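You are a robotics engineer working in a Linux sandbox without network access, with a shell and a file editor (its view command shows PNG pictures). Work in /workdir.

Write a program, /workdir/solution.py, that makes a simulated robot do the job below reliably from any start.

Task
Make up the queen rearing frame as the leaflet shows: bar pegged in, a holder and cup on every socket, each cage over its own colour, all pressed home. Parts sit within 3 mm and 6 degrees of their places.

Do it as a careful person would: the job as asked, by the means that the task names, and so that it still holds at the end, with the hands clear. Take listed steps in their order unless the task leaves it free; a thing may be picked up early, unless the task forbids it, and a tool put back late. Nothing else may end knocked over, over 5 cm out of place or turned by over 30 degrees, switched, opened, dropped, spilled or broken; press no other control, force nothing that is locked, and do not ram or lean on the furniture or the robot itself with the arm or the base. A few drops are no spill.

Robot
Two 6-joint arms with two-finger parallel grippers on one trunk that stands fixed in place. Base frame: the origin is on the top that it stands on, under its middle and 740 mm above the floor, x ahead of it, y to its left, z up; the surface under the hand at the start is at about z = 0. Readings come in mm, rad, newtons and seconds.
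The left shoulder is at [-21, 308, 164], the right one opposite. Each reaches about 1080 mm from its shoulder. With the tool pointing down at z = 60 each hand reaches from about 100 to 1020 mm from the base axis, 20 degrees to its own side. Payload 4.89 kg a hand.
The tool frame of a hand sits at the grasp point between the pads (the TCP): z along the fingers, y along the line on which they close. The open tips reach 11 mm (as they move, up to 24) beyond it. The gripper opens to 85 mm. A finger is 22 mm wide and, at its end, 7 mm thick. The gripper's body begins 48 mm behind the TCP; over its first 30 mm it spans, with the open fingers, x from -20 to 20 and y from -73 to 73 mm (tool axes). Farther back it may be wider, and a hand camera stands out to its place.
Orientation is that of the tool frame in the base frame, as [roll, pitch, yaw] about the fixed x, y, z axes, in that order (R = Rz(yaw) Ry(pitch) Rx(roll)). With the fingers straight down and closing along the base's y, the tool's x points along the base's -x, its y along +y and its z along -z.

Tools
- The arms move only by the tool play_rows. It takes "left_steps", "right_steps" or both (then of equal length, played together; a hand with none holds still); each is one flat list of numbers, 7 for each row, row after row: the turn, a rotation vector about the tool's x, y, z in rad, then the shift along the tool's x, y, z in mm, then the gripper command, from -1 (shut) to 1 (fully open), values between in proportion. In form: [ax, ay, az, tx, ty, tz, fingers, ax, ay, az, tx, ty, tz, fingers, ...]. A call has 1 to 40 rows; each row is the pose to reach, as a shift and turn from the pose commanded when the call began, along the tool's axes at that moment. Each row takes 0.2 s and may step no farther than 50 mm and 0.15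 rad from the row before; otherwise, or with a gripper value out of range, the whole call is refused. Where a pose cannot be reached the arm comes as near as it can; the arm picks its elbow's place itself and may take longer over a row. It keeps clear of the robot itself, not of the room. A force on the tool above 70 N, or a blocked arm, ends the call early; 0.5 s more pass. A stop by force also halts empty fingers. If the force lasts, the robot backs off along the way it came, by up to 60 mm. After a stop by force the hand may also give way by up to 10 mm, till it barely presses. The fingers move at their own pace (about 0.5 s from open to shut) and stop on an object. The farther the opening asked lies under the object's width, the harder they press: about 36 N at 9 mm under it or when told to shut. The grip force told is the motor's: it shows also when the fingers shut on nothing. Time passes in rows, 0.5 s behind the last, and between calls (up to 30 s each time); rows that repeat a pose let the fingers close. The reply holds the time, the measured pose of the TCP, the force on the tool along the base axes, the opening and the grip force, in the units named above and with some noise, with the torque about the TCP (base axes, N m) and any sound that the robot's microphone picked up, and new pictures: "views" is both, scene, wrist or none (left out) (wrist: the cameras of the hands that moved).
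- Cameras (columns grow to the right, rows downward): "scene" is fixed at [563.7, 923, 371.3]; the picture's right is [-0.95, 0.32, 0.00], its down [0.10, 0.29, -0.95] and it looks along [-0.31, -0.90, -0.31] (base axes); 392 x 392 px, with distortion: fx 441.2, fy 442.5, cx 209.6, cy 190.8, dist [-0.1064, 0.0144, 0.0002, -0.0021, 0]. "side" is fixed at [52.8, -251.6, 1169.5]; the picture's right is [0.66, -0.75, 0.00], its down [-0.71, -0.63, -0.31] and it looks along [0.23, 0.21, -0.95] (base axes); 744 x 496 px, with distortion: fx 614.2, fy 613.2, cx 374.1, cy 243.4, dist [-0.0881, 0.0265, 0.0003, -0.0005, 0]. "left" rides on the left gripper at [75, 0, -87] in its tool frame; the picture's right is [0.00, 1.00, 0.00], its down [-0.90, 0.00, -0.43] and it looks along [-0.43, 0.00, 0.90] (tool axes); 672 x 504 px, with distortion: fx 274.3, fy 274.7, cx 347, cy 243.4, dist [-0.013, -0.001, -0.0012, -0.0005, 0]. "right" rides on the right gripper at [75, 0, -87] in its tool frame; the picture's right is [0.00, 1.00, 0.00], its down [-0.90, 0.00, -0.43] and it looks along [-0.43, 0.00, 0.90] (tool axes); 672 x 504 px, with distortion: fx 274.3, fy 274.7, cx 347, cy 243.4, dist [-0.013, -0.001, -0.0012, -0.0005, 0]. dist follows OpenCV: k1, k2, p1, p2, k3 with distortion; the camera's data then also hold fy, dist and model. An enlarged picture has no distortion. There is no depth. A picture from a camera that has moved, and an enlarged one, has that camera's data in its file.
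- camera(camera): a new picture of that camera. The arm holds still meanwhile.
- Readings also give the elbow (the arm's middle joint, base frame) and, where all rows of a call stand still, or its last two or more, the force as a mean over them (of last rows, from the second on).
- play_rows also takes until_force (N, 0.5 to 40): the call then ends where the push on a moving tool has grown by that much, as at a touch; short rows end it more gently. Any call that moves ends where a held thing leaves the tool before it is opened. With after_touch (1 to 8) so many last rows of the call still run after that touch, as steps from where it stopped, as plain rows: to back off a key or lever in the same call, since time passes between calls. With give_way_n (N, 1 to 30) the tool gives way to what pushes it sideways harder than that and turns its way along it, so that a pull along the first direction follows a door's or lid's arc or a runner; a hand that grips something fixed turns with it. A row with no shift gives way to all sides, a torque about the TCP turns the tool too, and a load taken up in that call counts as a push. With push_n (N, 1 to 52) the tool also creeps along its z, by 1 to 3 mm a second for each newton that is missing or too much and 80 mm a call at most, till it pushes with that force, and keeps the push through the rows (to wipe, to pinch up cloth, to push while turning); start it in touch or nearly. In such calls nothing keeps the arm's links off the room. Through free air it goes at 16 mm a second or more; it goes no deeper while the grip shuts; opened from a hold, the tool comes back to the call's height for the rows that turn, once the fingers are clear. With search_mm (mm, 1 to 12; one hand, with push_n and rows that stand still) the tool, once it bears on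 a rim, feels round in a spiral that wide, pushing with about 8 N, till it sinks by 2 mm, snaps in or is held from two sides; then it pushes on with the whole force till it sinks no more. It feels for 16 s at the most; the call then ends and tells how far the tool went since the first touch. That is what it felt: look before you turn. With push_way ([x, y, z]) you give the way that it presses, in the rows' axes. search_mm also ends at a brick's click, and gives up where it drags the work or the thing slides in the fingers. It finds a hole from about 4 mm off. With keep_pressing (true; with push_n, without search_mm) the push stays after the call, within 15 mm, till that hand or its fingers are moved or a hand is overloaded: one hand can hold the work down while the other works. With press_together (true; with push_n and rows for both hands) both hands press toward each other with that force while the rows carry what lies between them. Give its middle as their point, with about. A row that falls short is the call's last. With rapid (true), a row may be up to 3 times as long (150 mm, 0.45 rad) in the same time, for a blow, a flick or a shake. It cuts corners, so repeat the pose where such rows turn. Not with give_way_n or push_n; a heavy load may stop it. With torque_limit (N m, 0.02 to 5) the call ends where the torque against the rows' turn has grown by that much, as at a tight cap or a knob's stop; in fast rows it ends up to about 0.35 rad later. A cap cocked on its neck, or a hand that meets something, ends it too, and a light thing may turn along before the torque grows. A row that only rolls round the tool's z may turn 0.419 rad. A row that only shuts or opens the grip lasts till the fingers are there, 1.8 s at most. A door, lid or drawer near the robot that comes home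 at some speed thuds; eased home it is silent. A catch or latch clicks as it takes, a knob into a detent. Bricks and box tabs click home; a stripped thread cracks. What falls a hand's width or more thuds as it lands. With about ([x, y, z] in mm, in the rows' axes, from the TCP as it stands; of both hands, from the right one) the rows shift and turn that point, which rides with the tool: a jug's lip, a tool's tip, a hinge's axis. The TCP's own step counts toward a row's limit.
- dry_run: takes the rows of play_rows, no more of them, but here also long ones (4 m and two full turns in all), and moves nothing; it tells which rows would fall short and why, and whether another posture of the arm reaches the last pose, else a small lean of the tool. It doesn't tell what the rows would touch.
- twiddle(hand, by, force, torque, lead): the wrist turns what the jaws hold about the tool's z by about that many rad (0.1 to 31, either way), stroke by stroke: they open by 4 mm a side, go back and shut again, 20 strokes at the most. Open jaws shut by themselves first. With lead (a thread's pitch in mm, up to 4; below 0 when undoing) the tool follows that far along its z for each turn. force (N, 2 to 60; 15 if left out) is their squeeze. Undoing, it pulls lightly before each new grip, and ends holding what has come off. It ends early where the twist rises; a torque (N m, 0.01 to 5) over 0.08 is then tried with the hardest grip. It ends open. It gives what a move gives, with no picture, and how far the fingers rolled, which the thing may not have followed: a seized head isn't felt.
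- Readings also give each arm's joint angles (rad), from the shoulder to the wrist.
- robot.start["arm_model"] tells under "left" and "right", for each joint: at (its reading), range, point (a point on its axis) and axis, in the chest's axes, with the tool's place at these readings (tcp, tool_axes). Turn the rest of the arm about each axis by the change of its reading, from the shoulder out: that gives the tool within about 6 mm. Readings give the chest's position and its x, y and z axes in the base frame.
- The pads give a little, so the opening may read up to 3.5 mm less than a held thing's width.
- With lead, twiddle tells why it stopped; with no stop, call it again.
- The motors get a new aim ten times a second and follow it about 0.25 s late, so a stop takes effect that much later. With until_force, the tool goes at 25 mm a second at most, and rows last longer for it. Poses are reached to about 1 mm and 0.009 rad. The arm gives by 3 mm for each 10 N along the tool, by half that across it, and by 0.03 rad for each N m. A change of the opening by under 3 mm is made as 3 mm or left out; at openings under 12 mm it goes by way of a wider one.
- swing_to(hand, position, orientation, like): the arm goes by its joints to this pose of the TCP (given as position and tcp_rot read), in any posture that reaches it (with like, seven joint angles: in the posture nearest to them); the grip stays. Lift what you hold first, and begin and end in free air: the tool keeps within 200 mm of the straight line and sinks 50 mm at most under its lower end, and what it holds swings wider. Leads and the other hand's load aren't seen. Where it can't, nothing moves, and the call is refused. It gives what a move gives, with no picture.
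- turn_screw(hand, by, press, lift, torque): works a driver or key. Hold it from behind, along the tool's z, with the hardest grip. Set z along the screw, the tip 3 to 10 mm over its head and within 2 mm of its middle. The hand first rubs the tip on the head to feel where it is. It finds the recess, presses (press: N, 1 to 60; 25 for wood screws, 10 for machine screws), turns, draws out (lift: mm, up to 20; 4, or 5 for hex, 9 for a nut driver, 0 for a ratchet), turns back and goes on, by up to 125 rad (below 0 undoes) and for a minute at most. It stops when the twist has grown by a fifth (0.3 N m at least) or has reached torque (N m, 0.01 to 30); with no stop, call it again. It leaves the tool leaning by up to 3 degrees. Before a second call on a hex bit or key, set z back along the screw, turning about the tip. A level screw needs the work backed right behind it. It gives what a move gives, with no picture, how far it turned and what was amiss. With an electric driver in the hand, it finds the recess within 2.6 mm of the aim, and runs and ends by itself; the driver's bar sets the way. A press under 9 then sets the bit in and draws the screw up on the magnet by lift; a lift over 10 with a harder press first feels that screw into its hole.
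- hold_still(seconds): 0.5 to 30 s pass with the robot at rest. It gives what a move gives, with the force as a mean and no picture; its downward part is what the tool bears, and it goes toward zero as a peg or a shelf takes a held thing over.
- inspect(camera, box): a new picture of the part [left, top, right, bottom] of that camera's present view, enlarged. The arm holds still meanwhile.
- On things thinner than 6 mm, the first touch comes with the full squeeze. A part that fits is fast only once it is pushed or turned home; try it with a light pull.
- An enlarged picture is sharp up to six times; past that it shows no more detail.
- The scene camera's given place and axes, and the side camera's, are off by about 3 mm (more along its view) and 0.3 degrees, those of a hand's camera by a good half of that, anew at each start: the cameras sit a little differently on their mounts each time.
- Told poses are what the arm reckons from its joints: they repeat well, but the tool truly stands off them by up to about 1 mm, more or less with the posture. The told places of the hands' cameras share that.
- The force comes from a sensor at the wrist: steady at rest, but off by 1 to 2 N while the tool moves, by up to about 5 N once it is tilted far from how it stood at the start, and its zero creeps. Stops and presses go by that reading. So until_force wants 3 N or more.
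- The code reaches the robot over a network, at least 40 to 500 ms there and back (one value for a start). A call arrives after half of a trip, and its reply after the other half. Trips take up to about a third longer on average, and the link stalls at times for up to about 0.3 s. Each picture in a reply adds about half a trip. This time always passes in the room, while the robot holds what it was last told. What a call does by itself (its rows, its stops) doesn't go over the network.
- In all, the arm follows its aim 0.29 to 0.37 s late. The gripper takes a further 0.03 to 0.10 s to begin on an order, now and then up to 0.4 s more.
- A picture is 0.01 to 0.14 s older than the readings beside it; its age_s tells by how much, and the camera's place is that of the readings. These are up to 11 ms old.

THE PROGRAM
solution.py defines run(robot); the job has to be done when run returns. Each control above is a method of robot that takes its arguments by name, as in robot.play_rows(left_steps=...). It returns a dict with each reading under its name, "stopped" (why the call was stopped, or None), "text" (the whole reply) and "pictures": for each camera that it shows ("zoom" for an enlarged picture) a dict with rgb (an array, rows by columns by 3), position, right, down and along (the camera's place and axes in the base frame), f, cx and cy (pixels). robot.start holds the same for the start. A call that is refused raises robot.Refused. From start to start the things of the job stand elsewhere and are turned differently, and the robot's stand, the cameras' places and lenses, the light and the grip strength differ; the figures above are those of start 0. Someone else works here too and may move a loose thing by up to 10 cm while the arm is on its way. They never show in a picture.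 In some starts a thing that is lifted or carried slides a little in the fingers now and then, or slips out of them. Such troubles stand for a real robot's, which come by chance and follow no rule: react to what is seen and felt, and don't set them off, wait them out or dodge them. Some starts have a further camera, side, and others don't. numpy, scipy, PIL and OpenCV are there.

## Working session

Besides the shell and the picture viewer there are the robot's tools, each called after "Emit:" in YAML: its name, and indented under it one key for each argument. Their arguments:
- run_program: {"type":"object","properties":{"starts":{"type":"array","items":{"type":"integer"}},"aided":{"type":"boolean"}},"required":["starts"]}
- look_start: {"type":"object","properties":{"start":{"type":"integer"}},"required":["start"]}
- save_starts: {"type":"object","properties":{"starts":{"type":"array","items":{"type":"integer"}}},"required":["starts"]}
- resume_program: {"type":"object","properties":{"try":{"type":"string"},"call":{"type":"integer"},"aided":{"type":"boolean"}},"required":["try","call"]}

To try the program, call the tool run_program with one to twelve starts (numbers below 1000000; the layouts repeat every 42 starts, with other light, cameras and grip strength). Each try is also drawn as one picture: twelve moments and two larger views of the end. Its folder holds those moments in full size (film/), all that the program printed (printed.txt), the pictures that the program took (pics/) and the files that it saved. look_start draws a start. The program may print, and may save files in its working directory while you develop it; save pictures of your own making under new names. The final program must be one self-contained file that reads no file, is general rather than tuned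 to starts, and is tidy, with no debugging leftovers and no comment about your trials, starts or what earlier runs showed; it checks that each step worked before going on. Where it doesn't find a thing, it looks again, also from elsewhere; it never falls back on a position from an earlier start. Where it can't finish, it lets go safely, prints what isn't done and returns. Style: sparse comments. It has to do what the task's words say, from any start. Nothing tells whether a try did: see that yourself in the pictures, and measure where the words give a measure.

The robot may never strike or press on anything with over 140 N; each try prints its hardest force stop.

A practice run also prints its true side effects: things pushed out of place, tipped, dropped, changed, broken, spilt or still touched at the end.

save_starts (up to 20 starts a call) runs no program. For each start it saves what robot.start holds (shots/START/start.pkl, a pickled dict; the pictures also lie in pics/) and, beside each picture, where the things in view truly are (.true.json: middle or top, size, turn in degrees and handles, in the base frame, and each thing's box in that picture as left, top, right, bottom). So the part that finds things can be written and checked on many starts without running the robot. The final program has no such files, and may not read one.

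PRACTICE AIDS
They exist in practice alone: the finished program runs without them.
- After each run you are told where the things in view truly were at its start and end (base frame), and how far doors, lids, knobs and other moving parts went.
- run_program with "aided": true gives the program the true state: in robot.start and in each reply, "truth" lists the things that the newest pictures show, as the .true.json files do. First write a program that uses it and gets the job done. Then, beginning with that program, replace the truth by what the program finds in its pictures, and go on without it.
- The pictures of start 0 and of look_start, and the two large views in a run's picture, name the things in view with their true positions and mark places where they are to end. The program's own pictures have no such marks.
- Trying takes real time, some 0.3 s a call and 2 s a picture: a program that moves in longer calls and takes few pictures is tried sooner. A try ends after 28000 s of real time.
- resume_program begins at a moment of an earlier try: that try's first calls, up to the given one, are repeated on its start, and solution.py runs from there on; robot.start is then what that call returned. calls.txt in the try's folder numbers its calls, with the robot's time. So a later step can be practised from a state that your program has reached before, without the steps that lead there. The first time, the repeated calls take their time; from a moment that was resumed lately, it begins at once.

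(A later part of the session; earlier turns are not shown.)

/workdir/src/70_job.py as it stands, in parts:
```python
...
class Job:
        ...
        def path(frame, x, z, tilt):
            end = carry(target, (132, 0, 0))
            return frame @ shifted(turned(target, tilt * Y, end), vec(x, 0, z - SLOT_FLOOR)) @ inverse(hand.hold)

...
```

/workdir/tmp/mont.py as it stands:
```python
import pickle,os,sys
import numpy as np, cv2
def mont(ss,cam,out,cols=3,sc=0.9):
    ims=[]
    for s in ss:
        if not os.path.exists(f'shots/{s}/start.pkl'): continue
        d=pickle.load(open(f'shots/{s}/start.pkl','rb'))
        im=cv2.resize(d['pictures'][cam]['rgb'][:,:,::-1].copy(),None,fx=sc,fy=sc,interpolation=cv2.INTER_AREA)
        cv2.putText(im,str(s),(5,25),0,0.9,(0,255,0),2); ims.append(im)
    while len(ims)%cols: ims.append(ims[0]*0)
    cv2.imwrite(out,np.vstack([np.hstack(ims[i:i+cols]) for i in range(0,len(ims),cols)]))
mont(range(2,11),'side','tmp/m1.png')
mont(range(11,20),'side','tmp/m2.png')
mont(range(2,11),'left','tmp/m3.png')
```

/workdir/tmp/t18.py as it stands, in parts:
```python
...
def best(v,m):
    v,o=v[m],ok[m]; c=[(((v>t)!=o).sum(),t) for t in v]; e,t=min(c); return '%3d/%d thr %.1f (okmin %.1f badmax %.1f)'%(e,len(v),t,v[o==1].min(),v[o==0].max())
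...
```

```bash
cd /workdir && cp solution.py tmp/final_v2.py && grep -n "#" solution.py | head -80 && grep -n "open(\|pickle\|truth\|imwrite\|np.save\|log(\|keep(" solution.py | head
```

```text
189:# The frame's x runs to its narrow slot and the pegs enter from -y. The bar's x runs to its tongue.
190:# A small part's origin is the end that goes in first, and its z points back from there.
198:# The bench is the table; its origin lies midway between the two mats. The easel bears the leaflet.
200:FURNITURE = (345, -1200, 0), (1000, 1200, 200)  # what stands behind the table
203:GRAZE = 0.7  # fingers may come this much nearer to the table and the mats than to other things
560:    rgb *= 1 + 0.3 * ramp(rgb.max(2, keepdims=True), 242, 256)  # what is blown out is brighter than it reads
744:# What a patch of each colour may be, and the least area that it has then.
747:# Each part on a socket: the height of its lower end over the bar's underside, and how far it goes in.
750:SURE, CERTAIN = 0.3, 0.43  # the share of a thing's edges that must be found, when it is sought and when it is checked
751:FLANGE, KEEP_OUT = 78, 102  # the radius of an arm's foot, and of the zone over it that the robot keeps its hands out of
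847:        self.bumps = []  # where the fingers have met something that was not seen
1129:STIFFNESS = 2.4  # N for each mm that the arm is aimed into something
1398:# Where the pads may take a part: the stretch along its axis, the best point and length of contact, and its width.
1399:# Flat sides can also be taken on a line that lies higher than the axis by rise.
1407:LEEWAY = 3.5  # how far each finger opens to let go
1753:# How the frame may have been pushed: along its length, and across at either end.
2030:                self.shove(*shove)  # a cup can roll out of sight under the rail
582:              "bright": np.log(contrast).clip(-0.5, 0.5)}
934:            shade = np.log(view.rgb.mean(2, dtype="f4") + 8)
```

Emit:
run_program:
  starts: [222,223,224,225,226,227,228,229,230,231,232,233]

```text
start 222: the program ran to its end; ended at 3138 s after 1432 calls; force stops 0; side effects: none; picture: runs/060_start222/film.png
truly, at the start (base frame, mm): rearing frame middle [369.0, 121.0, 41.0], turned 176.0 degrees; cell bar middle [531.0, 503.0, 18.0], turned -76.0 degrees; locking peg middle [365.0, 364.0, 15.0], turned 180.0 degrees; locking peg middle [349.0, 553.0, 15.0], turned -85.0 degrees; cell cup middle [351.0, -56.0, 17.0], turned -162.0 degrees; cell cup middle [571.0, -149.0, 6.0], turned 119.0 degrees; cell cup middle [311.0, -107.0, 17.0], turned 67.0 degrees; cell cup middle [462.0, -206.0, 17.0], turned 98.0 degrees; cell cup middle [385.0, -245.0, 17.0], turned -167.0 degrees; cup holder middle [258.0, 544.0, 16.0], turned -45.0 degrees; queen cage middle [497.0, -363.0, 12.0], turned 121.0 degrees; cup holder middle [175.0, 492.0, 8.0], turned -152.0 degrees; queen cage middle [502.0, -202.0, 20.0], turned 173.0 degrees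; cup holder middle [261.0, 273.0, 11.0], turned -92.0 degrees; queen cage middle [403.0, -77.0, 20.0], turned 148.0 degrees; cup holder middle [272.0, 426.0, 16.0], turned -43.0 degrees
truly, at the end (base frame, mm): rearing frame middle [367.0, 119.0, 41.0], turned 176.0 degrees; cell bar middle [367.0, 119.0, 61.0], turned 176.0 degrees; locking peg middle [489.0, 118.0, 66.0], turned 176.0 degrees; locking peg middle [246.0, 134.0, 66.0], turned 176.0 degrees; cell cup middle [280.0, 124.0, 88.0], turned -162.0 degrees; cell cup middle [455.0, 113.0, 88.0], turned -155.0 degrees; cell cup middle [323.0, 122.0, 88.0], turned -106.0 degrees; cell cup middle [367.0, 119.0, 88.0], turned -169.0 degrees; cell cup middle [411.0, 116.0, 88.0], turned -178.0 degrees; cup holder middle [323.0, 121.0, 76.0], turned -179.0 degrees; queen cage middle [455.0, 113.0, 99.0], turned 84.0 degrees; cup holder middle [279.0, 124.0, 76.0], turned 72.0 degrees; queen cage middle [411.0, 116.0, 99.0], turned -31.0 degrees; cup holder middle [455.0, 113.0, 76.0], turned 172.0 degrees; queen cage middle [367.0, 119.0, 99.0], turned 84.0 degrees; cup holder middle [411.0, 116.0, 76.0], turned 65.0 degrees
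the bar: the bar is not in the fingers; looking again
the holder on blue: the holder is not in the fingers; looking again
the cage on red: the red cage is not in the fingers; looking again
The frame is made up.

start 223: the program ran to its end; ended at 2396 s after 1281 calls; force stops 0; side effects: none; picture: runs/060_start223/film.png
truly, at the start (base frame, mm): rearing frame middle [379.0, -78.0, 41.0], turned -90.0 degrees; cell bar middle [528.0, 214.0, 19.0], turned -176.0 degrees; locking peg middle [412.0, 351.0, 15.0], turned 126.0 degrees; locking peg middle [407.0, 281.0, 15.0], turned 153.0 degrees; cell cup middle [487.0, -321.0, 17.0], turned 170.0 degrees; cell cup middle [361.0, -317.0, 17.0], turned -113.0 degrees; cell cup middle [327.0, -264.0, 17.0], turned 162.0 degrees; cell cup middle [501.0, -373.0, 17.0], turned -6.0 degrees; cell cup middle [364.0, -379.0, 17.0], turned 29.0 degrees; cup holder middle [130.0, 274.0, 8.0], turned -48.0 degrees; queen cage middle [471.0, -446.0, 20.0], turned 75.0 degrees; cup holder middle [180.0, 253.0, 8.0], turned -160.0 degrees; queen cage middle [404.0, -443.0, 20.0], turned 140.0 degrees; cup holder middle [191.0, 57.0, 8.0], turned -42.0 degrees; queen cage middle [488.0, -106.0, 12.0], turned 44.0 degrees; cup holder middle [246.0, 110.0, 16.0], turned 28.0 degrees
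truly, at the end (base frame, mm): rearing frame middle [380.0, -80.0, 41.0], turned -91.0 degrees; cell bar middle [380.0, -80.0, 61.0], turned -91.0 degrees; locking peg middle [371.0, -202.0, 66.0], turned -91.0 degrees; locking peg middle [375.0, 42.0, 66.0], turned -91.0 degrees; cell cup middle [380.0, -80.0, 88.0], turned 49.0 degrees; cell cup middle [380.0, -124.0, 88.0], turned 141.0 degrees; cell cup middle [379.0, -168.0, 88.0], turned 36.0 degrees; cell cup middle [382.0, 8.0, 88.0], turned -112.0 degrees; cell cup middle [381.0, -36.0, 88.0], turned 65.0 degrees; cup holder middle [382.0, 8.0, 76.0], turned 96.0 degrees; queen cage middle [382.0, 8.0, 99.0], turned 21.0 degrees; cup holder middle [380.0, -80.0, 76.0], turned -155.0 degrees; queen cage middle [381.0, -36.0, 99.0], turned 39.0 degrees; cup holder middle [381.0, -36.0, 76.0], turned 70.0 degrees; queen cage middle [380.0, -80.0, 99.0], turned -161.0 degrees; cup holder middle [380.0, -124.0, 76.0], turned 121.0 degrees
the holder on green: the holder is not in the fingers; looking again
the holder on red: no free way for the right arm; looking again
The frame is made up.

start 224: the program ran to its end; ended at 2123 s after 1174 calls; force stops 0; side effects: none; picture: runs/060_start224/film.png
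truly, at the start (base frame, mm): rearing frame middle [344.0, 138.0, 41.0], turned 86.0 degrees; cell bar middle [509.0, 436.0, 19.0], turned -3.0 degrees; locking peg middle [265.0, 591.0, 10.0], turned -12.0 degrees; locking peg middle [339.0, 505.0, 15.0], turned 145.0 degrees; cell cup middle [503.0, -188.0, 17.0], turned 58.0 degrees; cell cup middle [374.0, -102.0, 17.0], turned -13.0 degrees; cell cup middle [336.0, -28.0, 9.0], turned 160.0 degrees; cell cup middle [333.0, -194.0, 17.0], turned -118.0 degrees; cell cup middle [513.0, -241.0, 17.0], turned -179.0 degrees; cup holder middle [252.0, 518.0, 16.0], turned -123.0 degrees; queen cage middle [363.0, -128.0, 20.0], turned 25.0 degrees; cup holder middle [189.0, 505.0, 8.0], turned -149.0 degrees; queen cage middle [211.0, -367.0, 12.0], turned 49.0 degrees; cup holder middle [192.0, 415.0, 8.0], turned -155.0 degrees; queen cage middle [455.0, -18.0, 17.0], turned 30.0 degrees; cup holder middle [188.0, 251.0, 8.0], turned 124.0 degrees
truly, at the end (base frame, mm): rearing frame middle [343.0, 139.0, 41.0], turned 86.0 degrees; cell bar middle [343.0, 139.0, 61.0], turned 86.0 degrees; locking peg middle [358.0, 260.0, 66.0], turned 86.0 degrees; locking peg middle [343.0, 17.0, 66.0], turned 87.0 degrees; cell cup middle [340.0, 93.0, 88.0], turned 143.0 degrees; cell cup middle [345.0, 183.0, 88.0], turned 49.0 degrees; cell cup middle [348.0, 226.0, 88.0], turned -13.0 degrees; cell cup middle [342.0, 138.0, 88.0], turned 124.0 degrees; cell cup middle [337.0, 50.0, 88.0], turned -88.0 degrees; cup holder middle [343.0, 138.0, 76.0], turned 98.0 degrees; queen cage middle [337.0, 51.0, 99.0], turned -37.0 degrees; cup holder middle [340.0, 94.0, 76.0], turned 71.0 degrees; queen cage middle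 [340.0, 95.0, 99.0], turned -114.0 degrees; cup holder middle [346.0, 182.0, 76.0], turned 101.0 degrees; queen cage middle [343.0, 139.0, 99.0], turned 14.0 degrees; cup holder middle [348.0, 226.0, 76.0], turned 87.0 degrees
the cup on blue: the cup is not where it was; looking again
The frame is made up.

start 225: the program ran to its end; ended at 2430 s after 1304 calls; force stops 0; side effects: none; picture: runs/060_start225/film.png
truly, at the start (base frame, mm): rearing frame middle [300.0, -67.0, 41.0], turned -39.0 degrees; cell bar middle [518.0, 324.0, 19.0], turned -72.0 degrees; locking peg middle [291.0, 398.0, 9.0], turned 2.0 degrees; locking peg middle [392.0, 236.0, 15.0], turned 1.0 degrees; cell cup middle [310.0, -457.0, 17.0], turned -118.0 degrees; cell cup middle [476.0, -481.0, 17.0], turned 105.0 degrees; cell cup middle [454.0, -393.0, 17.0], turned 168.0 degrees; cell cup middle [510.0, -505.0, 17.0], turned 152.0 degrees; cell cup middle [408.0, -370.0, 17.0], turned -44.0 degrees; cup holder middle [256.0, 257.0, 16.0], turned -123.0 degrees; queen cage middle [339.0, -525.0, 17.0], turned -3.0 degrees; cup holder middle [108.0, 282.0, 8.0], turned -122.0 degrees; queen cage middle [498.0, -398.0, 20.0], turned 92.0 degrees; cup holder middle [150.0, 143.0, 8.0], turned -167.0 degrees; queen cage middle [497.0, -40.0, 12.0], turned 81.0 degrees; cup holder middle [206.0, 157.0, 8.0], turned -65.0 degrees
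truly, at the end (base frame, mm): rearing frame middle [301.0, -67.0, 41.0], turned -39.0 degrees; cell bar middle [301.0, -66.0, 61.0], turned -39.0 degrees; locking peg middle [391.0, -150.0, 66.0], turned -39.0 degrees; locking peg middle [203.0, 4.0, 66.0], turned -39.0 degrees; cell cup middle [301.0, -67.0, 88.0], turned 131.0 degrees; cell cup middle [267.0, -39.0, 88.0], turned 99.0 degrees; cell cup middle [335.0, -95.0, 88.0], turned -81.0 degrees; cell cup middle [233.0, -11.0, 88.0], turned 80.0 degrees; cell cup middle [369.0, -122.0, 88.0], turned -109.0 degrees; cup holder middle [267.0, -39.0, 76.0], turned 16.0 degrees; queen cage middle [233.0, -11.0, 99.0], turned 55.0 degrees; cup holder middle [233.0, -11.0, 76.0], turned -29.0 degrees; queen cage middle [267.0, -39.0, 99.0], turned -179.0 degrees; cup holder middle [369.0, -122.0, 76.0], turned 66.0 degrees; queen cage middle [301.0, -66.0, 99.0], turned 36.0 degrees; cup holder middle [301.0, -66.0, 76.0], turned 36.0 degrees
the cup on red: the cup is not in the fingers; looking again
The frame is made up.

start 226: the program ran to its end; ended at 2307 s after 1268 calls; force stops 0; side effects: none; picture: runs/060_start226/film.png
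truly, at the start (base frame, mm): rearing frame middle [309.0, 38.0, 41.0], turned 18.0 degrees; cell bar middle [492.0, 432.0, 19.0], turned 83.0 degrees; locking peg middle [315.0, 332.0, 15.0], turned -32.0 degrees; locking peg middle [382.0, 446.0, 15.0], turned 47.0 degrees; cell cup middle [331.0, -151.0, 17.0], turned -173.0 degrees; cell cup middle [352.0, -211.0, 17.0], turned -66.0 degrees; cell cup middle [480.0, -231.0, 17.0], turned -50.0 degrees; cell cup middle [494.0, -403.0, 17.0], turned 149.0 degrees; cell cup middle [426.0, -298.0, 17.0], turned 115.0 degrees; cup holder middle [220.0, 426.0, 8.0], turned -164.0 degrees; queen cage middle [361.0, -261.0, 20.0], turned 152.0 degrees; cup holder middle [168.0, 357.0, 8.0], turned -36.0 degrees; queen cage middle [410.0, -409.0, 19.0], turned -171.0 degrees; cup holder middle [221.0, 280.0, 11.0], turned 171.0 degrees; queen cage middle [337.0, -104.0, 16.0], turned -14.0 degrees; cup holder middle [247.0, 233.0, 16.0], turned 97.0 degrees
truly, at the end (base frame, mm): rearing frame middle [310.0, 40.0, 41.0], turned 18.0 degrees; cell bar middle [310.0, 40.0, 61.0], turned 18.0 degrees; locking peg middle [429.0, 71.0, 66.0], turned 18.0 degrees; locking peg middle [196.0, -5.0, 66.0], turned 18.0 degrees; cell cup middle [394.0, 67.0, 88.0], turned -154.0 degrees; cell cup middle [351.0, 53.0, 88.0], turned -47.0 degrees; cell cup middle [309.0, 40.0, 88.0], turned -17.0 degrees; cell cup middle [225.0, 12.0, 88.0], turned -130.0 degrees; cell cup middle [267.0, 26.0, 88.0], turned 153.0 degrees; cup holder middle [226.0, 12.0, 76.0], turned 3.0 degrees; queen cage middle [226.0, 13.0, 99.0], turned -97.0 degrees; cup holder middle [268.0, 26.0, 76.0], turned 74.0 degrees; queen cage middle [268.0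, 26.0, 99.0], turned -70.0 degrees; cup holder middle [352.0, 53.0, 76.0], turned 91.0 degrees; queen cage middle [310.0, 40.0, 99.0], turned -82.0 degrees; cup holder middle [394.0, 67.0, 76.0], turned 126.0 degrees
The frame is made up.

start 227: the program ran to its end; ended at 2604 s after 1264 calls; force stops 0; side effects: none; picture: runs/060_start227/film.png
truly, at the start (base frame, mm): rearing frame middle [374.0, 148.0, 41.0], turned -3.0 degrees; cell bar middle [490.0, 388.0, 19.0], turned -100.0 degrees; locking peg middle [384.0, 518.0, 15.0], turned 170.0 degrees; locking peg middle [361.0, 414.0, 15.0], turned -87.0 degrees; cell cup middle [396.0, -103.0, 17.0], turned -166.0 degrees; cell cup middle [323.0, -293.0, 17.0], turned 91.0 degrees; cell cup middle [356.0, -198.0, 17.0], turned -125.0 degrees; cell cup middle [334.0, -28.0, 9.0], turned -84.0 degrees; cell cup middle [330.0, -240.0, 17.0], turned -87.0 degrees; cup holder middle [188.0, 537.0, 8.0], turned -145.0 degrees; queen cage middle [509.0, -208.0, 20.0], turned -1.0 degrees; cup holder middle [272.0, 558.0, 16.0], turned 72.0 degrees; queen cage middle [432.0, -304.0, 20.0], turned 156.0 degrees; cup holder middle [211.0, 357.0, 8.0], turned 132.0 degrees; queen cage middle [498.0, -84.0, 20.0], turned 173.0 degrees; cup holder middle [257.0, 433.0, 16.0], turned -46.0 degrees
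truly, at the end (base frame, mm): rearing frame middle [376.0, 149.0, 41.0], turned -3.0 degrees; cell bar middle [375.0, 150.0, 61.0], turned -3.0 degrees; locking peg middle [497.0, 136.0, 66.0], turned -2.0 degrees; locking peg middle [254.0, 147.0, 66.0], turned -2.0 degrees; cell cup middle [419.0, 148.0, 88.0], turned 46.0 degrees; cell cup middle [287.0, 154.0, 88.0], turned -120.0 degrees; cell cup middle [375.0, 150.0, 88.0], turned -69.0 degrees; cell cup middle [463.0, 146.0, 88.0], turned 132.0 degrees; cell cup middle [331.0, 152.0, 88.0], turned -10.0 degrees; cup holder middle [419.0, 148.0, 76.0], turned 69.0 degrees; queen cage middle [287.0, 153.0, 99.0], turned -120.0 degrees; cup holder middle [287.0, 153.0, 76.0], turned 68.0 degrees; queen cage middle [331.0, 151.0, 99.0], turned -111.0 degrees; cup holder middle [463.0, 146.0, 76.0], turned 102.0 degrees; queen cage middle [375.0, 150.0, 99.0], turned 121.0 degrees; cup holder middle [331.0, 151.0, 76.0], turned 68.0 degrees
the cage on green: the green cage is not where it was; looking again
The frame is made up.

start 228: the program ran to its end; ended at 2669 s after 1370 calls; force stops 0; side effects: none; picture: runs/060_start228/film.png
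truly, at the start (base frame, mm): rearing frame middle [370.0, 130.0, 41.0], turned -90.0 degrees; cell bar middle [521.0, 508.0, 19.0], turned -91.0 degrees; locking peg middle [416.0, 445.0, 15.0], turned -70.0 degrees; locking peg middle [480.0, 353.0, 15.0], turned 92.0 degrees; cell cup middle [479.0, -182.0, 17.0], turned 22.0 degrees; cell cup middle [471.0, -124.0, 17.0], turned 137.0 degrees; cell cup middle [467.0, -96.0, 17.0], turned 168.0 degrees; cell cup middle [488.0, -255.0, 17.0], turned 68.0 degrees; cell cup middle [505.0, -306.0, 17.0], turned -165.0 degrees; cup holder middle [174.0, 466.0, 8.0], turned 14.0 degrees; queen cage middle [397.0, -212.0, 20.0], turned 24.0 degrees; cup holder middle [192.0, 548.0, 8.0], turned 158.0 degrees; queen cage middle [389.0, -324.0, 18.0], turned -161.0 degrees; cup holder middle [180.0, 326.0, 8.0], turned 45.0 degrees; queen cage middle [491.0, 69.0, 12.0], turned -25.0 degrees; cup holder middle [260.0, 264.0, 8.0], turned -48.0 degrees
truly, at the end (base frame, mm): rearing frame middle [372.0, 129.0, 41.0], turned -90.0 degrees; cell bar middle [372.0, 128.0, 61.0], turned -90.0 degrees; locking peg middle [364.0, 250.0, 66.0], turned -90.0 degrees; locking peg middle [364.0, 7.0, 66.0], turned -90.0 degrees; cell cup middle [372.0, 128.0, 88.0], turned 119.0 degrees; cell cup middle [372.0, 84.0, 88.0], turned -148.0 degrees; cell cup middle [372.0, 41.0, 88.0], turned -141.0 degrees; cell cup middle [371.0, 217.0, 88.0], turned 113.0 degrees; cell cup middle [371.0, 172.0, 88.0], turned -179.0 degrees; cup holder middle [372.0, 216.0, 76.0], turned 82.0 degrees; queen cage middle [372.0, 216.0, 99.0], turned -5.0 degrees; cup holder middle [372.0, 40.0, 76.0], turned -90.0 degrees; queen cage middle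 [372.0, 172.0, 99.0], turned 42.0 degrees; cup holder middle [371.0, 172.0, 76.0], turned 120.0 degrees; queen cage middle [372.0, 128.0, 99.0], turned 12.0 degrees; cup holder middle [372.0, 84.0, 76.0], turned 69.0 degrees
the holder on red: the holder is not in the fingers; looking again
the cup on yellow: the cup is not in the fingers; looking again
The frame is made up.

start 229: the program ran to its end; ended at 2682 s after 1320 calls; force stops 0; side effects: none; picture: runs/060_start229/film.png
truly, at the start (base frame, mm): rearing frame middle [371.0, 33.0, 41.0], turned -88.0 degrees; cell bar middle [464.0, 385.0, 19.0], turned -102.0 degrees; locking peg middle [343.0, 419.0, 15.0], turned 49.0 degrees; locking peg middle [270.0, 494.0, 9.0], turned -37.0 degrees; cell cup middle [369.0, -355.0, 17.0], turned -116.0 degrees; cell cup middle [440.0, -283.0, 17.0], turned 77.0 degrees; cell cup middle [415.0, -317.0, 17.0], turned -169.0 degrees; cell cup middle [313.0, -402.0, 17.0], turned 89.0 degrees; cell cup middle [378.0, -264.0, 17.0], turned 61.0 degrees; cup holder middle [168.0, 373.0, 8.0], turned 8.0 degrees; queen cage middle [500.0, -397.0, 20.0], turned -84.0 degrees; cup holder middle [290.0, 385.0, 19.0], turned -90.0 degrees; queen cage middle [382.0, -300.0, 20.0], turned -86.0 degrees; cup holder middle [219.0, 154.0, 8.0], turned 42.0 degrees; queen cage middle [487.0, 46.0, 12.0], turned 71.0 degrees; cup holder middle [265.0, 244.0, 16.0], turned -25.0 degrees
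truly, at the end (base frame, mm): rearing frame middle [373.0, 32.0, 41.0], turned -88.0 degrees; cell bar middle [373.0, 32.0, 61.0], turned -88.0 degrees; locking peg middle [362.0, 154.0, 66.0], turned -88.0 degrees; locking peg middle [370.0, -90.0, 66.0], turned -88.0 degrees; cell cup middle [372.0, 76.0, 88.0], turned -97.0 degrees; cell cup middle [375.0, -12.0, 88.0], turned 29.0 degrees; cell cup middle [373.0, 32.0, 88.0], turned 145.0 degrees; cell cup middle [370.0, 119.0, 88.0], turned 142.0 degrees; cell cup middle [376.0, -56.0, 88.0], turned 105.0 degrees; cup holder middle [370.0, 120.0, 76.0], turned 93.0 degrees; queen cage middle [370.0, 120.0, 99.0], turned -32.0 degrees; cup holder middle [376.0, -56.0, 76.0], turned -112.0 degrees; queen cage middle [372.0, 76.0, 99.0], turned -33.0 degrees; cup holder middle [375.0, -12.0, 76.0], turned -107.0 degrees; queen cage middle [373.0, 32.0, 99.0], turned 122.0 degrees; cup holder middle [372.0, 76.0, 76.0], turned 69.0 degrees
the holder on green: the holder is not where it was; looking again
The frame is made up.

start 230: the program ran to its end; ended at 2201 s after 1171 calls; force stops 0; side effects: none; picture: runs/060_start230/film.png
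truly, at the start (base frame, mm): rearing frame middle [357.0, 133.0, 41.0], turned -89.0 degrees; cell bar middle [432.0, 547.0, 19.0], turned -91.0 degrees; locking peg middle [348.0, 362.0, 15.0], turned 147.0 degrees; locking peg middle [513.0, 503.0, 15.0], turned 162.0 degrees; cell cup middle [399.0, -119.0, 17.0], turned 176.0 degrees; cell cup middle [346.0, -200.0, 17.0], turned 35.0 degrees; cell cup middle [410.0, -241.0, 17.0], turned 147.0 degrees; cell cup middle [396.0, -200.0, 17.0], turned 27.0 degrees; cell cup middle [370.0, -288.0, 17.0], turned 88.0 degrees; cup holder middle [264.0, 528.0, 16.0], turned -33.0 degrees; queen cage middle [347.0, -110.0, 20.0], turned 27.0 degrees; cup holder middle [142.0, 496.0, 8.0], turned -173.0 degrees; queen cage middle [233.0, -307.0, 19.0], turned 105.0 degrees; cup holder middle [253.0, 421.0, 16.0], turned -101.0 degrees; queen cage middle [483.0, 64.0, 12.0], turned -152.0 degrees; cup holder middle [212.0, 255.0, 8.0], turned 67.0 degrees
truly, at the end (base frame, mm): rearing frame middle [358.0, 133.0, 41.0], turned -89.0 degrees; cell bar middle [357.0, 132.0, 61.0], turned -89.0 degrees; locking peg middle [349.0, 256.0, 66.0], turned -89.0 degrees; locking peg middle [352.0, 12.0, 66.0], turned -89.0 degrees; cell cup middle [358.0, 45.0, 88.0], turned 141.0 degrees; cell cup middle [358.0, 89.0, 88.0], turned 69.0 degrees; cell cup middle [357.0, 176.0, 88.0], turned -48.0 degrees; cell cup middle [357.0, 132.0, 88.0], turned 67.0 degrees; cell cup middle [357.0, 220.0, 88.0], turned -7.0 degrees; cup holder middle [356.0, 220.0, 76.0], turned 58.0 degrees; queen cage middle [356.0, 220.0, 99.0], turned -24.0 degrees; cup holder middle [358.0, 44.0, 76.0], turned 61.0 degrees; queen cage middle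 [357.0, 176.0, 99.0], turned -29.0 degrees; cup holder middle [358.0, 88.0, 76.0], turned 45.0 degrees; queen cage middle [357.0, 132.0, 99.0], turned 55.0 degrees; cup holder middle [357.0, 132.0, 76.0], turned -14.0 degrees
the bar: the bar is not in the fingers; looking again
The frame is made up.

start 231: the program ran to its end; ended at 2951 s after 1335 calls; force stops 0; side effects: none; picture: runs/060_start231/film.png
truly, at the start (base frame, mm): rearing frame middle [357.0, -69.0, 41.0], turned -91.0 degrees; cell bar middle [465.0, 235.0, 19.0], turned -90.0 degrees; locking peg middle [389.0, 356.0, 15.0], turned -134.0 degrees; locking peg middle [516.0, 216.0, 15.0], turned -128.0 degrees; cell cup middle [343.0, -354.0, 17.0], turned -10.0 degrees; cell cup middle [440.0, -362.0, 17.0], turned 33.0 degrees; cell cup middle [500.0, -441.0, 17.0], turned 32.0 degrees; cell cup middle [468.0, -369.0, 17.0], turned -76.0 degrees; cell cup middle [507.0, -498.0, 17.0], turned -85.0 degrees; cup holder middle [240.0, 262.0, 16.0], turned 52.0 degrees; queen cage middle [383.0, -491.0, 19.0], turned -178.0 degrees; cup holder middle [135.0, 275.0, 8.0], turned -115.0 degrees; queen cage middle [455.0, -438.0, 20.0], turned 123.0 degrees; cup holder middle [245.0, 168.0, 16.0], turned 0.0 degrees; queen cage middle [484.0, -184.0, 12.0], turned 11.0 degrees; cup holder middle [264.0, 127.0, 16.0], turned 76.0 degrees
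truly, at the end (base frame, mm): rearing frame middle [358.0, -71.0, 41.0], turned -91.0 degrees; cell bar middle [358.0, -71.0, 61.0], turned -91.0 degrees; locking peg middle [349.0, -193.0, 66.0], turned -91.0 degrees; locking peg middle [353.0, 51.0, 66.0], turned -90.0 degrees; cell cup middle [357.0, -160.0, 88.0], turned -13.0 degrees; cell cup middle [357.0, -115.0, 88.0], turned 93.0 degrees; cell cup middle [359.0, -28.0, 88.0], turned -158.0 degrees; cell cup middle [358.0, -71.0, 88.0], turned -149.0 degrees; cell cup middle [359.0, 16.0, 88.0], turned 118.0 degrees; cup holder middle [358.0, -71.0, 76.0], turned 49.0 degrees; queen cage middle [359.0, 17.0, 99.0], turned 2.0 degrees; cup holder middle [359.0, 17.0, 76.0], turned -73.0 degrees; queen cage middle [359.0, -27.0, 99.0], turned 45.0 degrees; cup holder middle [357.0, -159.0, 76.0], turned 51.0 degrees; queen cage middle [358.0, -71.0, 99.0], turned -2.0 degrees; cup holder middle [359.0, -27.0, 76.0], turned 64.0 degrees
the peg at the blue end: the peg lies a little differently; looking again
the peg at the blue end: the peg is not in the fingers; looking again
the peg at the blue end: the peg is not in its place; looking again
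the holder on yellow: the holder is not where it was; looking again
the holder on white: the holder is not in the fingers; looking again
the cage on yellow: the yellow cage is not in the fingers; looking again
the cage on yellow: the yellow cage is not in the fingers; looking again
The frame is made up.

start 232: the program ran to its end; ended at 2562 s after 1274 calls; force stops 0; side effects: none; picture: runs/060_start232/film.png
truly, at the start (base frame, mm): rearing frame middle [347.0, -87.0, 41.0], turned -178.0 degrees; cell bar middle [480.0, 154.0, 19.0], turned -89.0 degrees; locking peg middle [536.0, 245.0, 7.0], turned -168.0 degrees; locking peg middle [415.0, 234.0, 15.0], turned -33.0 degrees; cell cup middle [477.0, -362.0, 17.0], turned 158.0 degrees; cell cup middle [398.0, -456.0, 17.0], turned -129.0 degrees; cell cup middle [385.0, -522.0, 9.0], turned 175.0 degrees; cell cup middle [469.0, -332.0, 17.0], turned -48.0 degrees; cell cup middle [433.0, -302.0, 17.0], turned 35.0 degrees; cup holder middle [257.0, 313.0, 16.0], turned -42.0 degrees; queen cage middle [383.0, -404.0, 20.0], turned -151.0 degrees; cup holder middle [85.0, 295.0, 8.0], turned 86.0 degrees; queen cage middle [528.0, -420.0, 19.0], turned 64.0 degrees; cup holder middle [118.0, 80.0, 8.0], turned 160.0 degrees; queen cage middle [445.0, -205.0, 16.0], turned 25.0 degrees; cup holder middle [165.0, 93.0, 8.0], turned 127.0 degrees
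truly, at the end (base frame, mm): rearing frame middle [346.0, -89.0, 41.0], turned -179.0 degrees; cell bar middle [346.0, -88.0, 61.0], turned -179.0 degrees; locking peg middle [224.0, -84.0, 66.0], turned -179.0 degrees; locking peg middle [467.0, -78.0, 66.0], turned -179.0 degrees; cell cup middle [346.0, -89.0, 88.0], turned -102.0 degrees; cell cup middle [389.0, -88.0, 88.0], turned 66.0 degrees; cell cup middle [434.0, -87.0, 88.0], turned -176.0 degrees; cell cup middle [301.0, -90.0, 88.0], turned 173.0 degrees; cell cup middle [257.0, -91.0, 88.0], turned 43.0 degrees; cup holder middle [434.0, -86.0, 76.0], turned 74.0 degrees; queen cage middle [434.0, -86.0, 99.0], turned -62.0 degrees; cup holder middle [346.0, -88.0, 76.0], turned 31.0 degrees; queen cage middle [390.0, -87.0, 99.0], turned 2.0 degrees; cup holder middle [258.0, -91.0, 76.0], turned 47.0 degrees; queen cage middle [346.0, -88.0, 99.0], turned -69.0 degrees; cup holder middle [302.0, -89.0, 76.0], turned 47.0 degrees
the holder on yellow: the holder is not in its place; looking again
the holder on yellow: the left hand met something; looking again
The frame is made up.

start 233: the program ran to its end; ended at 2473 s after 1236 calls; force stops 0; side effects: none; picture: runs/060_start233/film.png
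truly, at the start (base frame, mm): rearing frame middle [328.0, -94.0, 41.0], turned 172.0 degrees; cell bar middle [489.0, 325.0, 19.0], turned -13.0 degrees; locking peg middle [320.0, 179.0, 15.0], turned -4.0 degrees; locking peg middle [426.0, 171.0, 15.0], turned -4.0 degrees; cell cup middle [457.0, -511.0, 17.0], turned -161.0 degrees; cell cup middle [493.0, -421.0, 17.0], turned -34.0 degrees; cell cup middle [338.0, -500.0, 17.0], turned -30.0 degrees; cell cup middle [385.0, -410.0, 17.0], turned 11.0 degrees; cell cup middle [505.0, -486.0, 17.0], turned 92.0 degrees; cup holder middle [149.0, 260.0, 8.0], turned 2.0 degrees; queen cage middle [512.0, -366.0, 19.0], turned 158.0 degrees; cup holder middle [255.0, 341.0, 16.0], turned -43.0 degrees; queen cage middle [437.0, -355.0, 20.0], turned -104.0 degrees; cup holder middle [244.0, 108.0, 16.0], turned -117.0 degrees; queen cage middle [493.0, -276.0, 20.0], turned -76.0 degrees; cup holder middle [150.0, 119.0, 8.0], turned 121.0 degrees
truly, at the end (base frame, mm): rearing frame middle [327.0, -95.0, 41.0], turned 173.0 degrees; cell bar middle [326.0, -95.0, 61.0], turned 172.0 degrees; locking peg middle [449.0, -103.0, 66.0], turned 172.0 degrees; locking peg middle [207.0, -71.0, 66.0], turned 172.0 degrees; cell cup middle [414.0, -107.0, 88.0], turned -22.0 degrees; cell cup middle [282.0, -89.0, 88.0], turned -161.0 degrees; cell cup middle [326.0, -95.0, 88.0], turned 67.0 degrees; cell cup middle [239.0, -83.0, 88.0], turned 27.0 degrees; cell cup middle [369.0, -101.0, 88.0], turned -116.0 degrees; cup holder middle [370.0, -101.0, 76.0], turned 63.0 degrees; queen cage middle [413.0, -106.0, 99.0], turned -65.0 degrees; cup holder middle [413.0, -106.0, 76.0], turned 48.0 degrees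; queen cage middle [370.0, -101.0, 99.0], turned -43.0 degrees; cup holder middle [283.0, -89.0, 76.0], turned 43.0 degrees; queen cage middle [326.0, -95.0, 99.0], turned 4.0 degrees; cup holder middle [239.0, -83.0, 76.0], turned 53.0 degrees
The frame is made up.
```

```bash
cd /workdir && ls runs/060_start222 runs/060_start222/film && ls runs/060_start222/pics | tail -12 && cat dev/mont.py
```

```text
runs/060_start222:
calls.txt
film
film.png
pics
printed.txt
solution.py

runs/060_start222/film:
00_0s.png
01_71s.png
02_132s.png
03_298s.png
04_468s.png
05_720s.png
06_1041s.png
07_1292s.png
08_1592s.png
09_2075s.png
10_2569s.png
11_3138s.png
956_zoom.json
956_zoom.png
957_right.json
957_right.png
961_zoom.json
961_zoom.png
974_zoom.json
974_zoom.png
994_zoom.json
994_zoom.png
998_zoom.json
998_zoom.png
import sys,cv2,numpy as np,os
out=sys.argv[1]; cols=int(sys.argv[2]); w=int(sys.argv[3]); ims=[]
for f in sys.argv[4:]:
    im=cv2.imread(f)
    if im is None: continue
    h=w*3//4
    s=min(w/im.shape[1],h/im.shape[0]); im=cv2.resize(im,None,fx=s,fy=s,interpolation=cv2.INTER_AREA)
    t=np.zeros((h,w,3),np.uint8); t[:min(h,im.shape[0]),:min(w,im.shape[1])]=im[:h,:w]
    cv2.putText(t,os.path.basename(f)[:-4],(4,16),0,0.55,(0,255,0),1); ims.append(t)
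while len(ims)%cols: ims.append(ims[0]*0)
cv2.imwrite(out,np.vstack([np.hstack(ims[i:i+cols]) for i in range(0,len(ims),cols)]))
```

View /workdir/runs/060_start231/film.png

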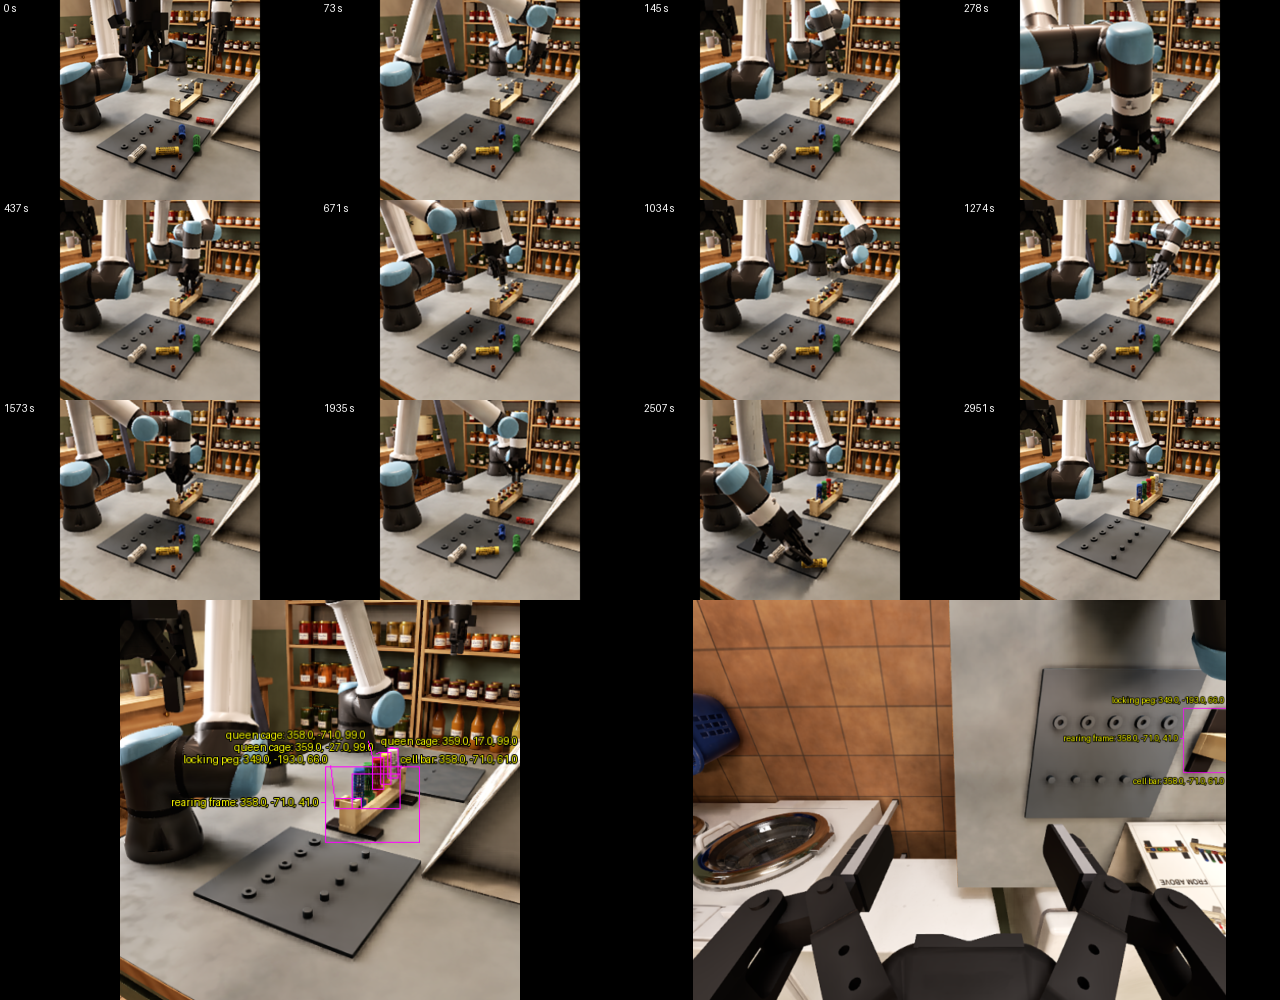

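```bash
cd /workdir && for s in 222 223 231; do ls runs/060_start$s/pics/*.png | sed 's/.*\///' | sort -n | tail -8 | tr '\n' ' '; echo; done; tail -25 runs/060_start231/calls.txt | cut -c1-160; cat runs/060_start231/pics/$(ls runs/060_start231/pics | grep zoom.json | sort -n | tail -1)
```

```text
1486_zoom.png 1488_zoom.png 1490_zoom.png 1492_zoom.png 1494_zoom.png 1496_zoom.png 1498_zoom.png 1500_zoom.png 
1330_zoom.png 1334_zoom.png 1336_zoom.png 1338_zoom.png 1340_zoom.png 1342_zoom.png 1344_zoom.png 1346_zoom.png 
1385_zoom.png 1387_zoom.png 1392_zoom.png 1394_zoom.png 1396_zoom.png 1398_zoom.png 1401_zoom.png 1403_zoom.png 
1311 2875.0 s play_rows
1312 2875.5 s inspect
1313 2883.2 s play_rows
1314 2883.6 s inspect
1315 2887.3 s play_rows
1316 2887.7 s inspect
1317 2891.5 s play_rows
1318 2891.9 s inspect
1319 2900.0 s play_rows
1320 2901.6 s play_rows
1321 2906.1 s play_rows
1322 2907.8 s play_rows
1323 2908.2 s inspect
1324 2912.0 s play_rows
1325 2912.4 s inspect
1326 2917.3 s play_rows
1327 2918.0 s inspect
1328 2921.3 s play_rows
1329 2921.8 s inspect
1330 2932.2 s play_rows
1331 2932.6 s inspect
1332 2937.4 s play_rows
1333 2937.8 s inspect
1334 2949.2 s play_rows
1335 2950.9 s play_rows
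{"position": [219.5, 51.3, 195.2], "right": [-0.0017, 1.0, 0.0018], "down": [0.4993, -0.0008, 0.8664], "along": [0.8664, 0.0024, -0.4993], "f": 864.2, "cx": 338.9, "cy": 468.1, "age_s": 0.019}
```

```bash
cd /workdir && cat tmp/f1.py; sed -n 1,60p dev/lib.py
```

```text
import sys; sys.path.insert(0,'/workdir/dev')
from lib import *
run=sys.argv[1]; P=vec(*map(float,sys.argv[2:5]))
files=sorted(glob.glob(f'runs/{run}/pics/*.json'),key=lambda f:int(os.path.basename(f).split('_')[0]))
for f in files:
    d=json.load(open(f))
    l=(P-d['position'])@np.column_stack([d['right'],d['down'],d['along']])
    px=d['cx']+d['f']*l[0]/l[2],d['cy']+d['f']*l[1]/l[2]
    if l[2]>0 and 0<px[0]<d.get('width',672) and 0<px[1]<d.get('height',504): print(os.path.basename(f),np.round(px),round(d['f']/l[2],1),np.round(d['position']))
print(d)
import glob,pickle,json,os,sys
def log(*a): pass
def keep(*a): pass
for _f in sorted(glob.glob('/workdir/src/*.py')): exec(compile(open(_f).read(),_f,'exec'))
np.set_printoptions(precision=2,suppress=True,linewidth=180)
def overlay(view,items,gam=0.75,up=1):
    im=((view.rgb[:,:,::-1]/255.)**gam*255).astype('u1').copy()
    if up!=1: im=cv2.resize(im,None,fx=up,fy=up,interpolation=cv2.INTER_CUBIC)
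    for sh,T in items:
        _,px,n,_=view.edges(sh,T)
        if not len(px): continue
        off,st=view.nearest_edges(px,n,2.0)
        for p,o,s in zip(px,off,st):
            p=(p+0.5)*up-0.5
            cv2.circle(im,(int(p[0]*8),int(p[1]*8)),8,(0,255,0) if s>0.3 and abs(o)<1.5 else (255,0,255),-1,cv2.LINE_AA,3)
    return im
def tile(ims,cols,out,w=None):
    if w: ims=[cv2.resize(i,(w,int(i.shape[0]*w/i.shape[1])),interpolation=cv2.INTER_AREA) for i in ims]
    h=max(i.shape[0] for i in ims); w=max(i.shape[1] for i in ims)
    ims=[np.pad(i,((0,h-i.shape[0]),(0,w-i.shape[1]),(0,0))) for i in ims]
    while len(ims)%cols: ims.append(ims[0]*0)
    cv2.imwrite(out,np.vstack([np.hstack(ims[i:i+cols]) for i in range(0,len(ims),cols)]))
def label(im,t,y=16):
    cv2.putText(im,str(t),(4,y),0,0.55,(0,0,0),3); cv2.putText(im,str(t),(4,y),0,0.55,(0,255,255),1); return im
NOMINAL=pose((74.5,0,-88.5),axes_along(vec(-0.4305,0,0.9026),vec(-0.9,0,-0.43)))
def pview(f):
    p=pickle.load(open(f,'rb')); v=View(p); v.tool=v.told@inverse(NOMINAL); return v
def lview(f):
    d=pickle.load(open(f,'rb'))
    t=d['told']; v=View(dict(rgb=d['rgb'],f=d['f'],cx=d['centre'][0],cy=d['centre'][1],position=t[:3,3],along=t[:3,2],down=t[:3,1]),d['tool'],d.get('mount',np.eye(4)),[(hand_shape(d.get('w',85)),d['tool'])])
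    v.meta=d; return v
def jview(f):
    d=json.load(open(f[:-4]+'.json')); d['rgb']=cv2.imread(f)[:,:,::-1].copy(); v=View(d); v.tool=v.told@inverse(NOMINAL); return v
def load_views(run,which=None,by=None):
    log=pickle.load(open(f'{run}/views.pkl','rb')); files=sorted(glob.glob(f'{run}/pics/*.json'),key=lambda f:int(os.path.basename(f).split('_')[0]))
    js=[json.load(open(f)) for f in files]; out=[]; k=0
    for i,m in enumerate(log):
        j=k
        while j<len(js) and not (norm(np.subtract(js[j]['position'],m['told'][:3,3]))<0.06 and abs(js[j]['f']-m['f'])<0.06 and abs(js[j]['cx']-m['centre'][0])<0.06): j+=1
        if j==len(js): out.append(None); continue
        k=j+1
        if (which is not None and i not in which) or (by and m['by'] not in by): out.append(None); continue
        d=dict(js[j]); d['rgb']=cv2.imread(files[j][:-5]+'.png')[:,:,::-1].copy()
        v=View(d,m['tool'],m['mount'],[(hand_shape(m['w']),m['tool'])]); v.robot=np.vstack(LIMB[m['hand']].balls(m['q'][m['hand']])[:2]+LIMB[OTHER[m['hand']]].balls(m['q'][OTHER[m['hand']]])+[rod((0,0,20),(-100,0,500),48)]); v.meta=m; v.number=i; v.file=files[j]; out.append(v)
    return [v for v in out if v is not None]
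def truth_of(start):
    th={}
    for f in glob.glob(f'/workdir/shots/{start%42 if start>43 else start}/pics/*.true.json'):
        for t in json.load(open(f))['things']: th[(t['name'],tuple(t['centre']))]=t
    return list(th.values())

START=pickle.load(open('/workdir/shots/0/start.pkl','rb'))
LIMB={n:Limb(START['arm_model'][n],vec(*START['chest position'])) for n in('left','right')}; OTHER={'left':'right','right':'left'}
def chart_image(ov):
    ov.chart=Chart(*ov.corners,1.5); a,b=0,1e-9
    for v in ov.views:
        w=ov.chart.weight(v,ov.scene.ground(v),ov.z)[...,None]; a=a+w*ov.chart.warp(v,v.rgb,ov.z); b=b+w
    return (a/b).astype('u1')[:,:,::-1].copy()
def draw_on(chart,im,hulls,col):
    for h in hulls: cv2.polylines(im,[cv2.convexHull((((h[:,:2]-chart.low)/chart.cell)[:,::-1]*8).astype('i4'))],True,col,1,cv2.LINE_AA,3)
```

```bash
cd /workdir && cat > dev/endviews.py <<'E'
import sys,glob,json,os,cv2,numpy as np
# usage: endviews.py run out  start:x,y,yaw ...
run,out=sys.argv[1:3]; tiles=[]
for a in sys.argv[3:]:
    s,p=a.split(':'); x,y,yaw=map(float,p.split(',')); u=np.array([np.cos(np.radians(yaw)),np.sin(np.radians(yaw)),0])
    files=sorted(glob.glob(f'/workdir/runs/{run}_start{s}/pics/*.json'),key=lambda f:int(os.path.basename(f).split('_')[0]))[-14:]
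    for ks in ((-88,-44,0),(0,44,88)):
        P=np.array([np.array([x,y,z])+k*u for k in ks for z in (55,132)]); best=None
        for f in files:
            d=json.load(open(f)); im=cv2.imread(f[:-5]+'.png'); l=(P-d['position'])@np.column_stack([d['right'],d['down'],d['along']])
            px=np.array([d['cx'],d['cy']])+d['f']*l[:,:2]/l[:,2:]
            n=((px>0)&(px<im.shape[1::-1])).all(1).sum()-1e-3*np.abs(px.mean(0)-np.array(im.shape[1::-1])/2).sum()
            if best is None or n>best[0]: best=n,im,f
        im=best[1]; sc=min(400/im.shape[1],330/im.shape[0]); im=cv2.resize(im,None,fx=sc,fy=sc,interpolation=cv2.INTER_AREA)
        if json.load(open(best[2]))['down'][2]>0: im=im[::-1,::-1]
        t=np.zeros((330,400,3),'u1'); t[:im.shape[0],:im.shape[1]]=((im[:330,:400]/255.)**0.75*255)
        cv2.putText(t,f"{s} {os.path.basename(best[2])[:-5]}",(4,16),0,0.55,(0,255,0),1); tiles.append(t)
while len(tiles)%4: tiles.append(tiles[0]*0)
cv2.imwrite(out,np.vstack([np.hstack(tiles[i:i+4]) for i in range(0,len(tiles),4)]))
E
python3 dev/endviews.py 060 tmp/e060a.png 222:367,119,176 223:380,-80,-91 224:343,139,86 225:301,-66,-39 226:310,40,18 227:375,150,-3
python3 dev/endviews.py 060 tmp/e060b.png 228:372,128,-90 229:373,32,-88 230:357,132,-89 231:358,-71,-91 232:346,-88,-179 233:326,-95,172
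```

```text
(no output)
```

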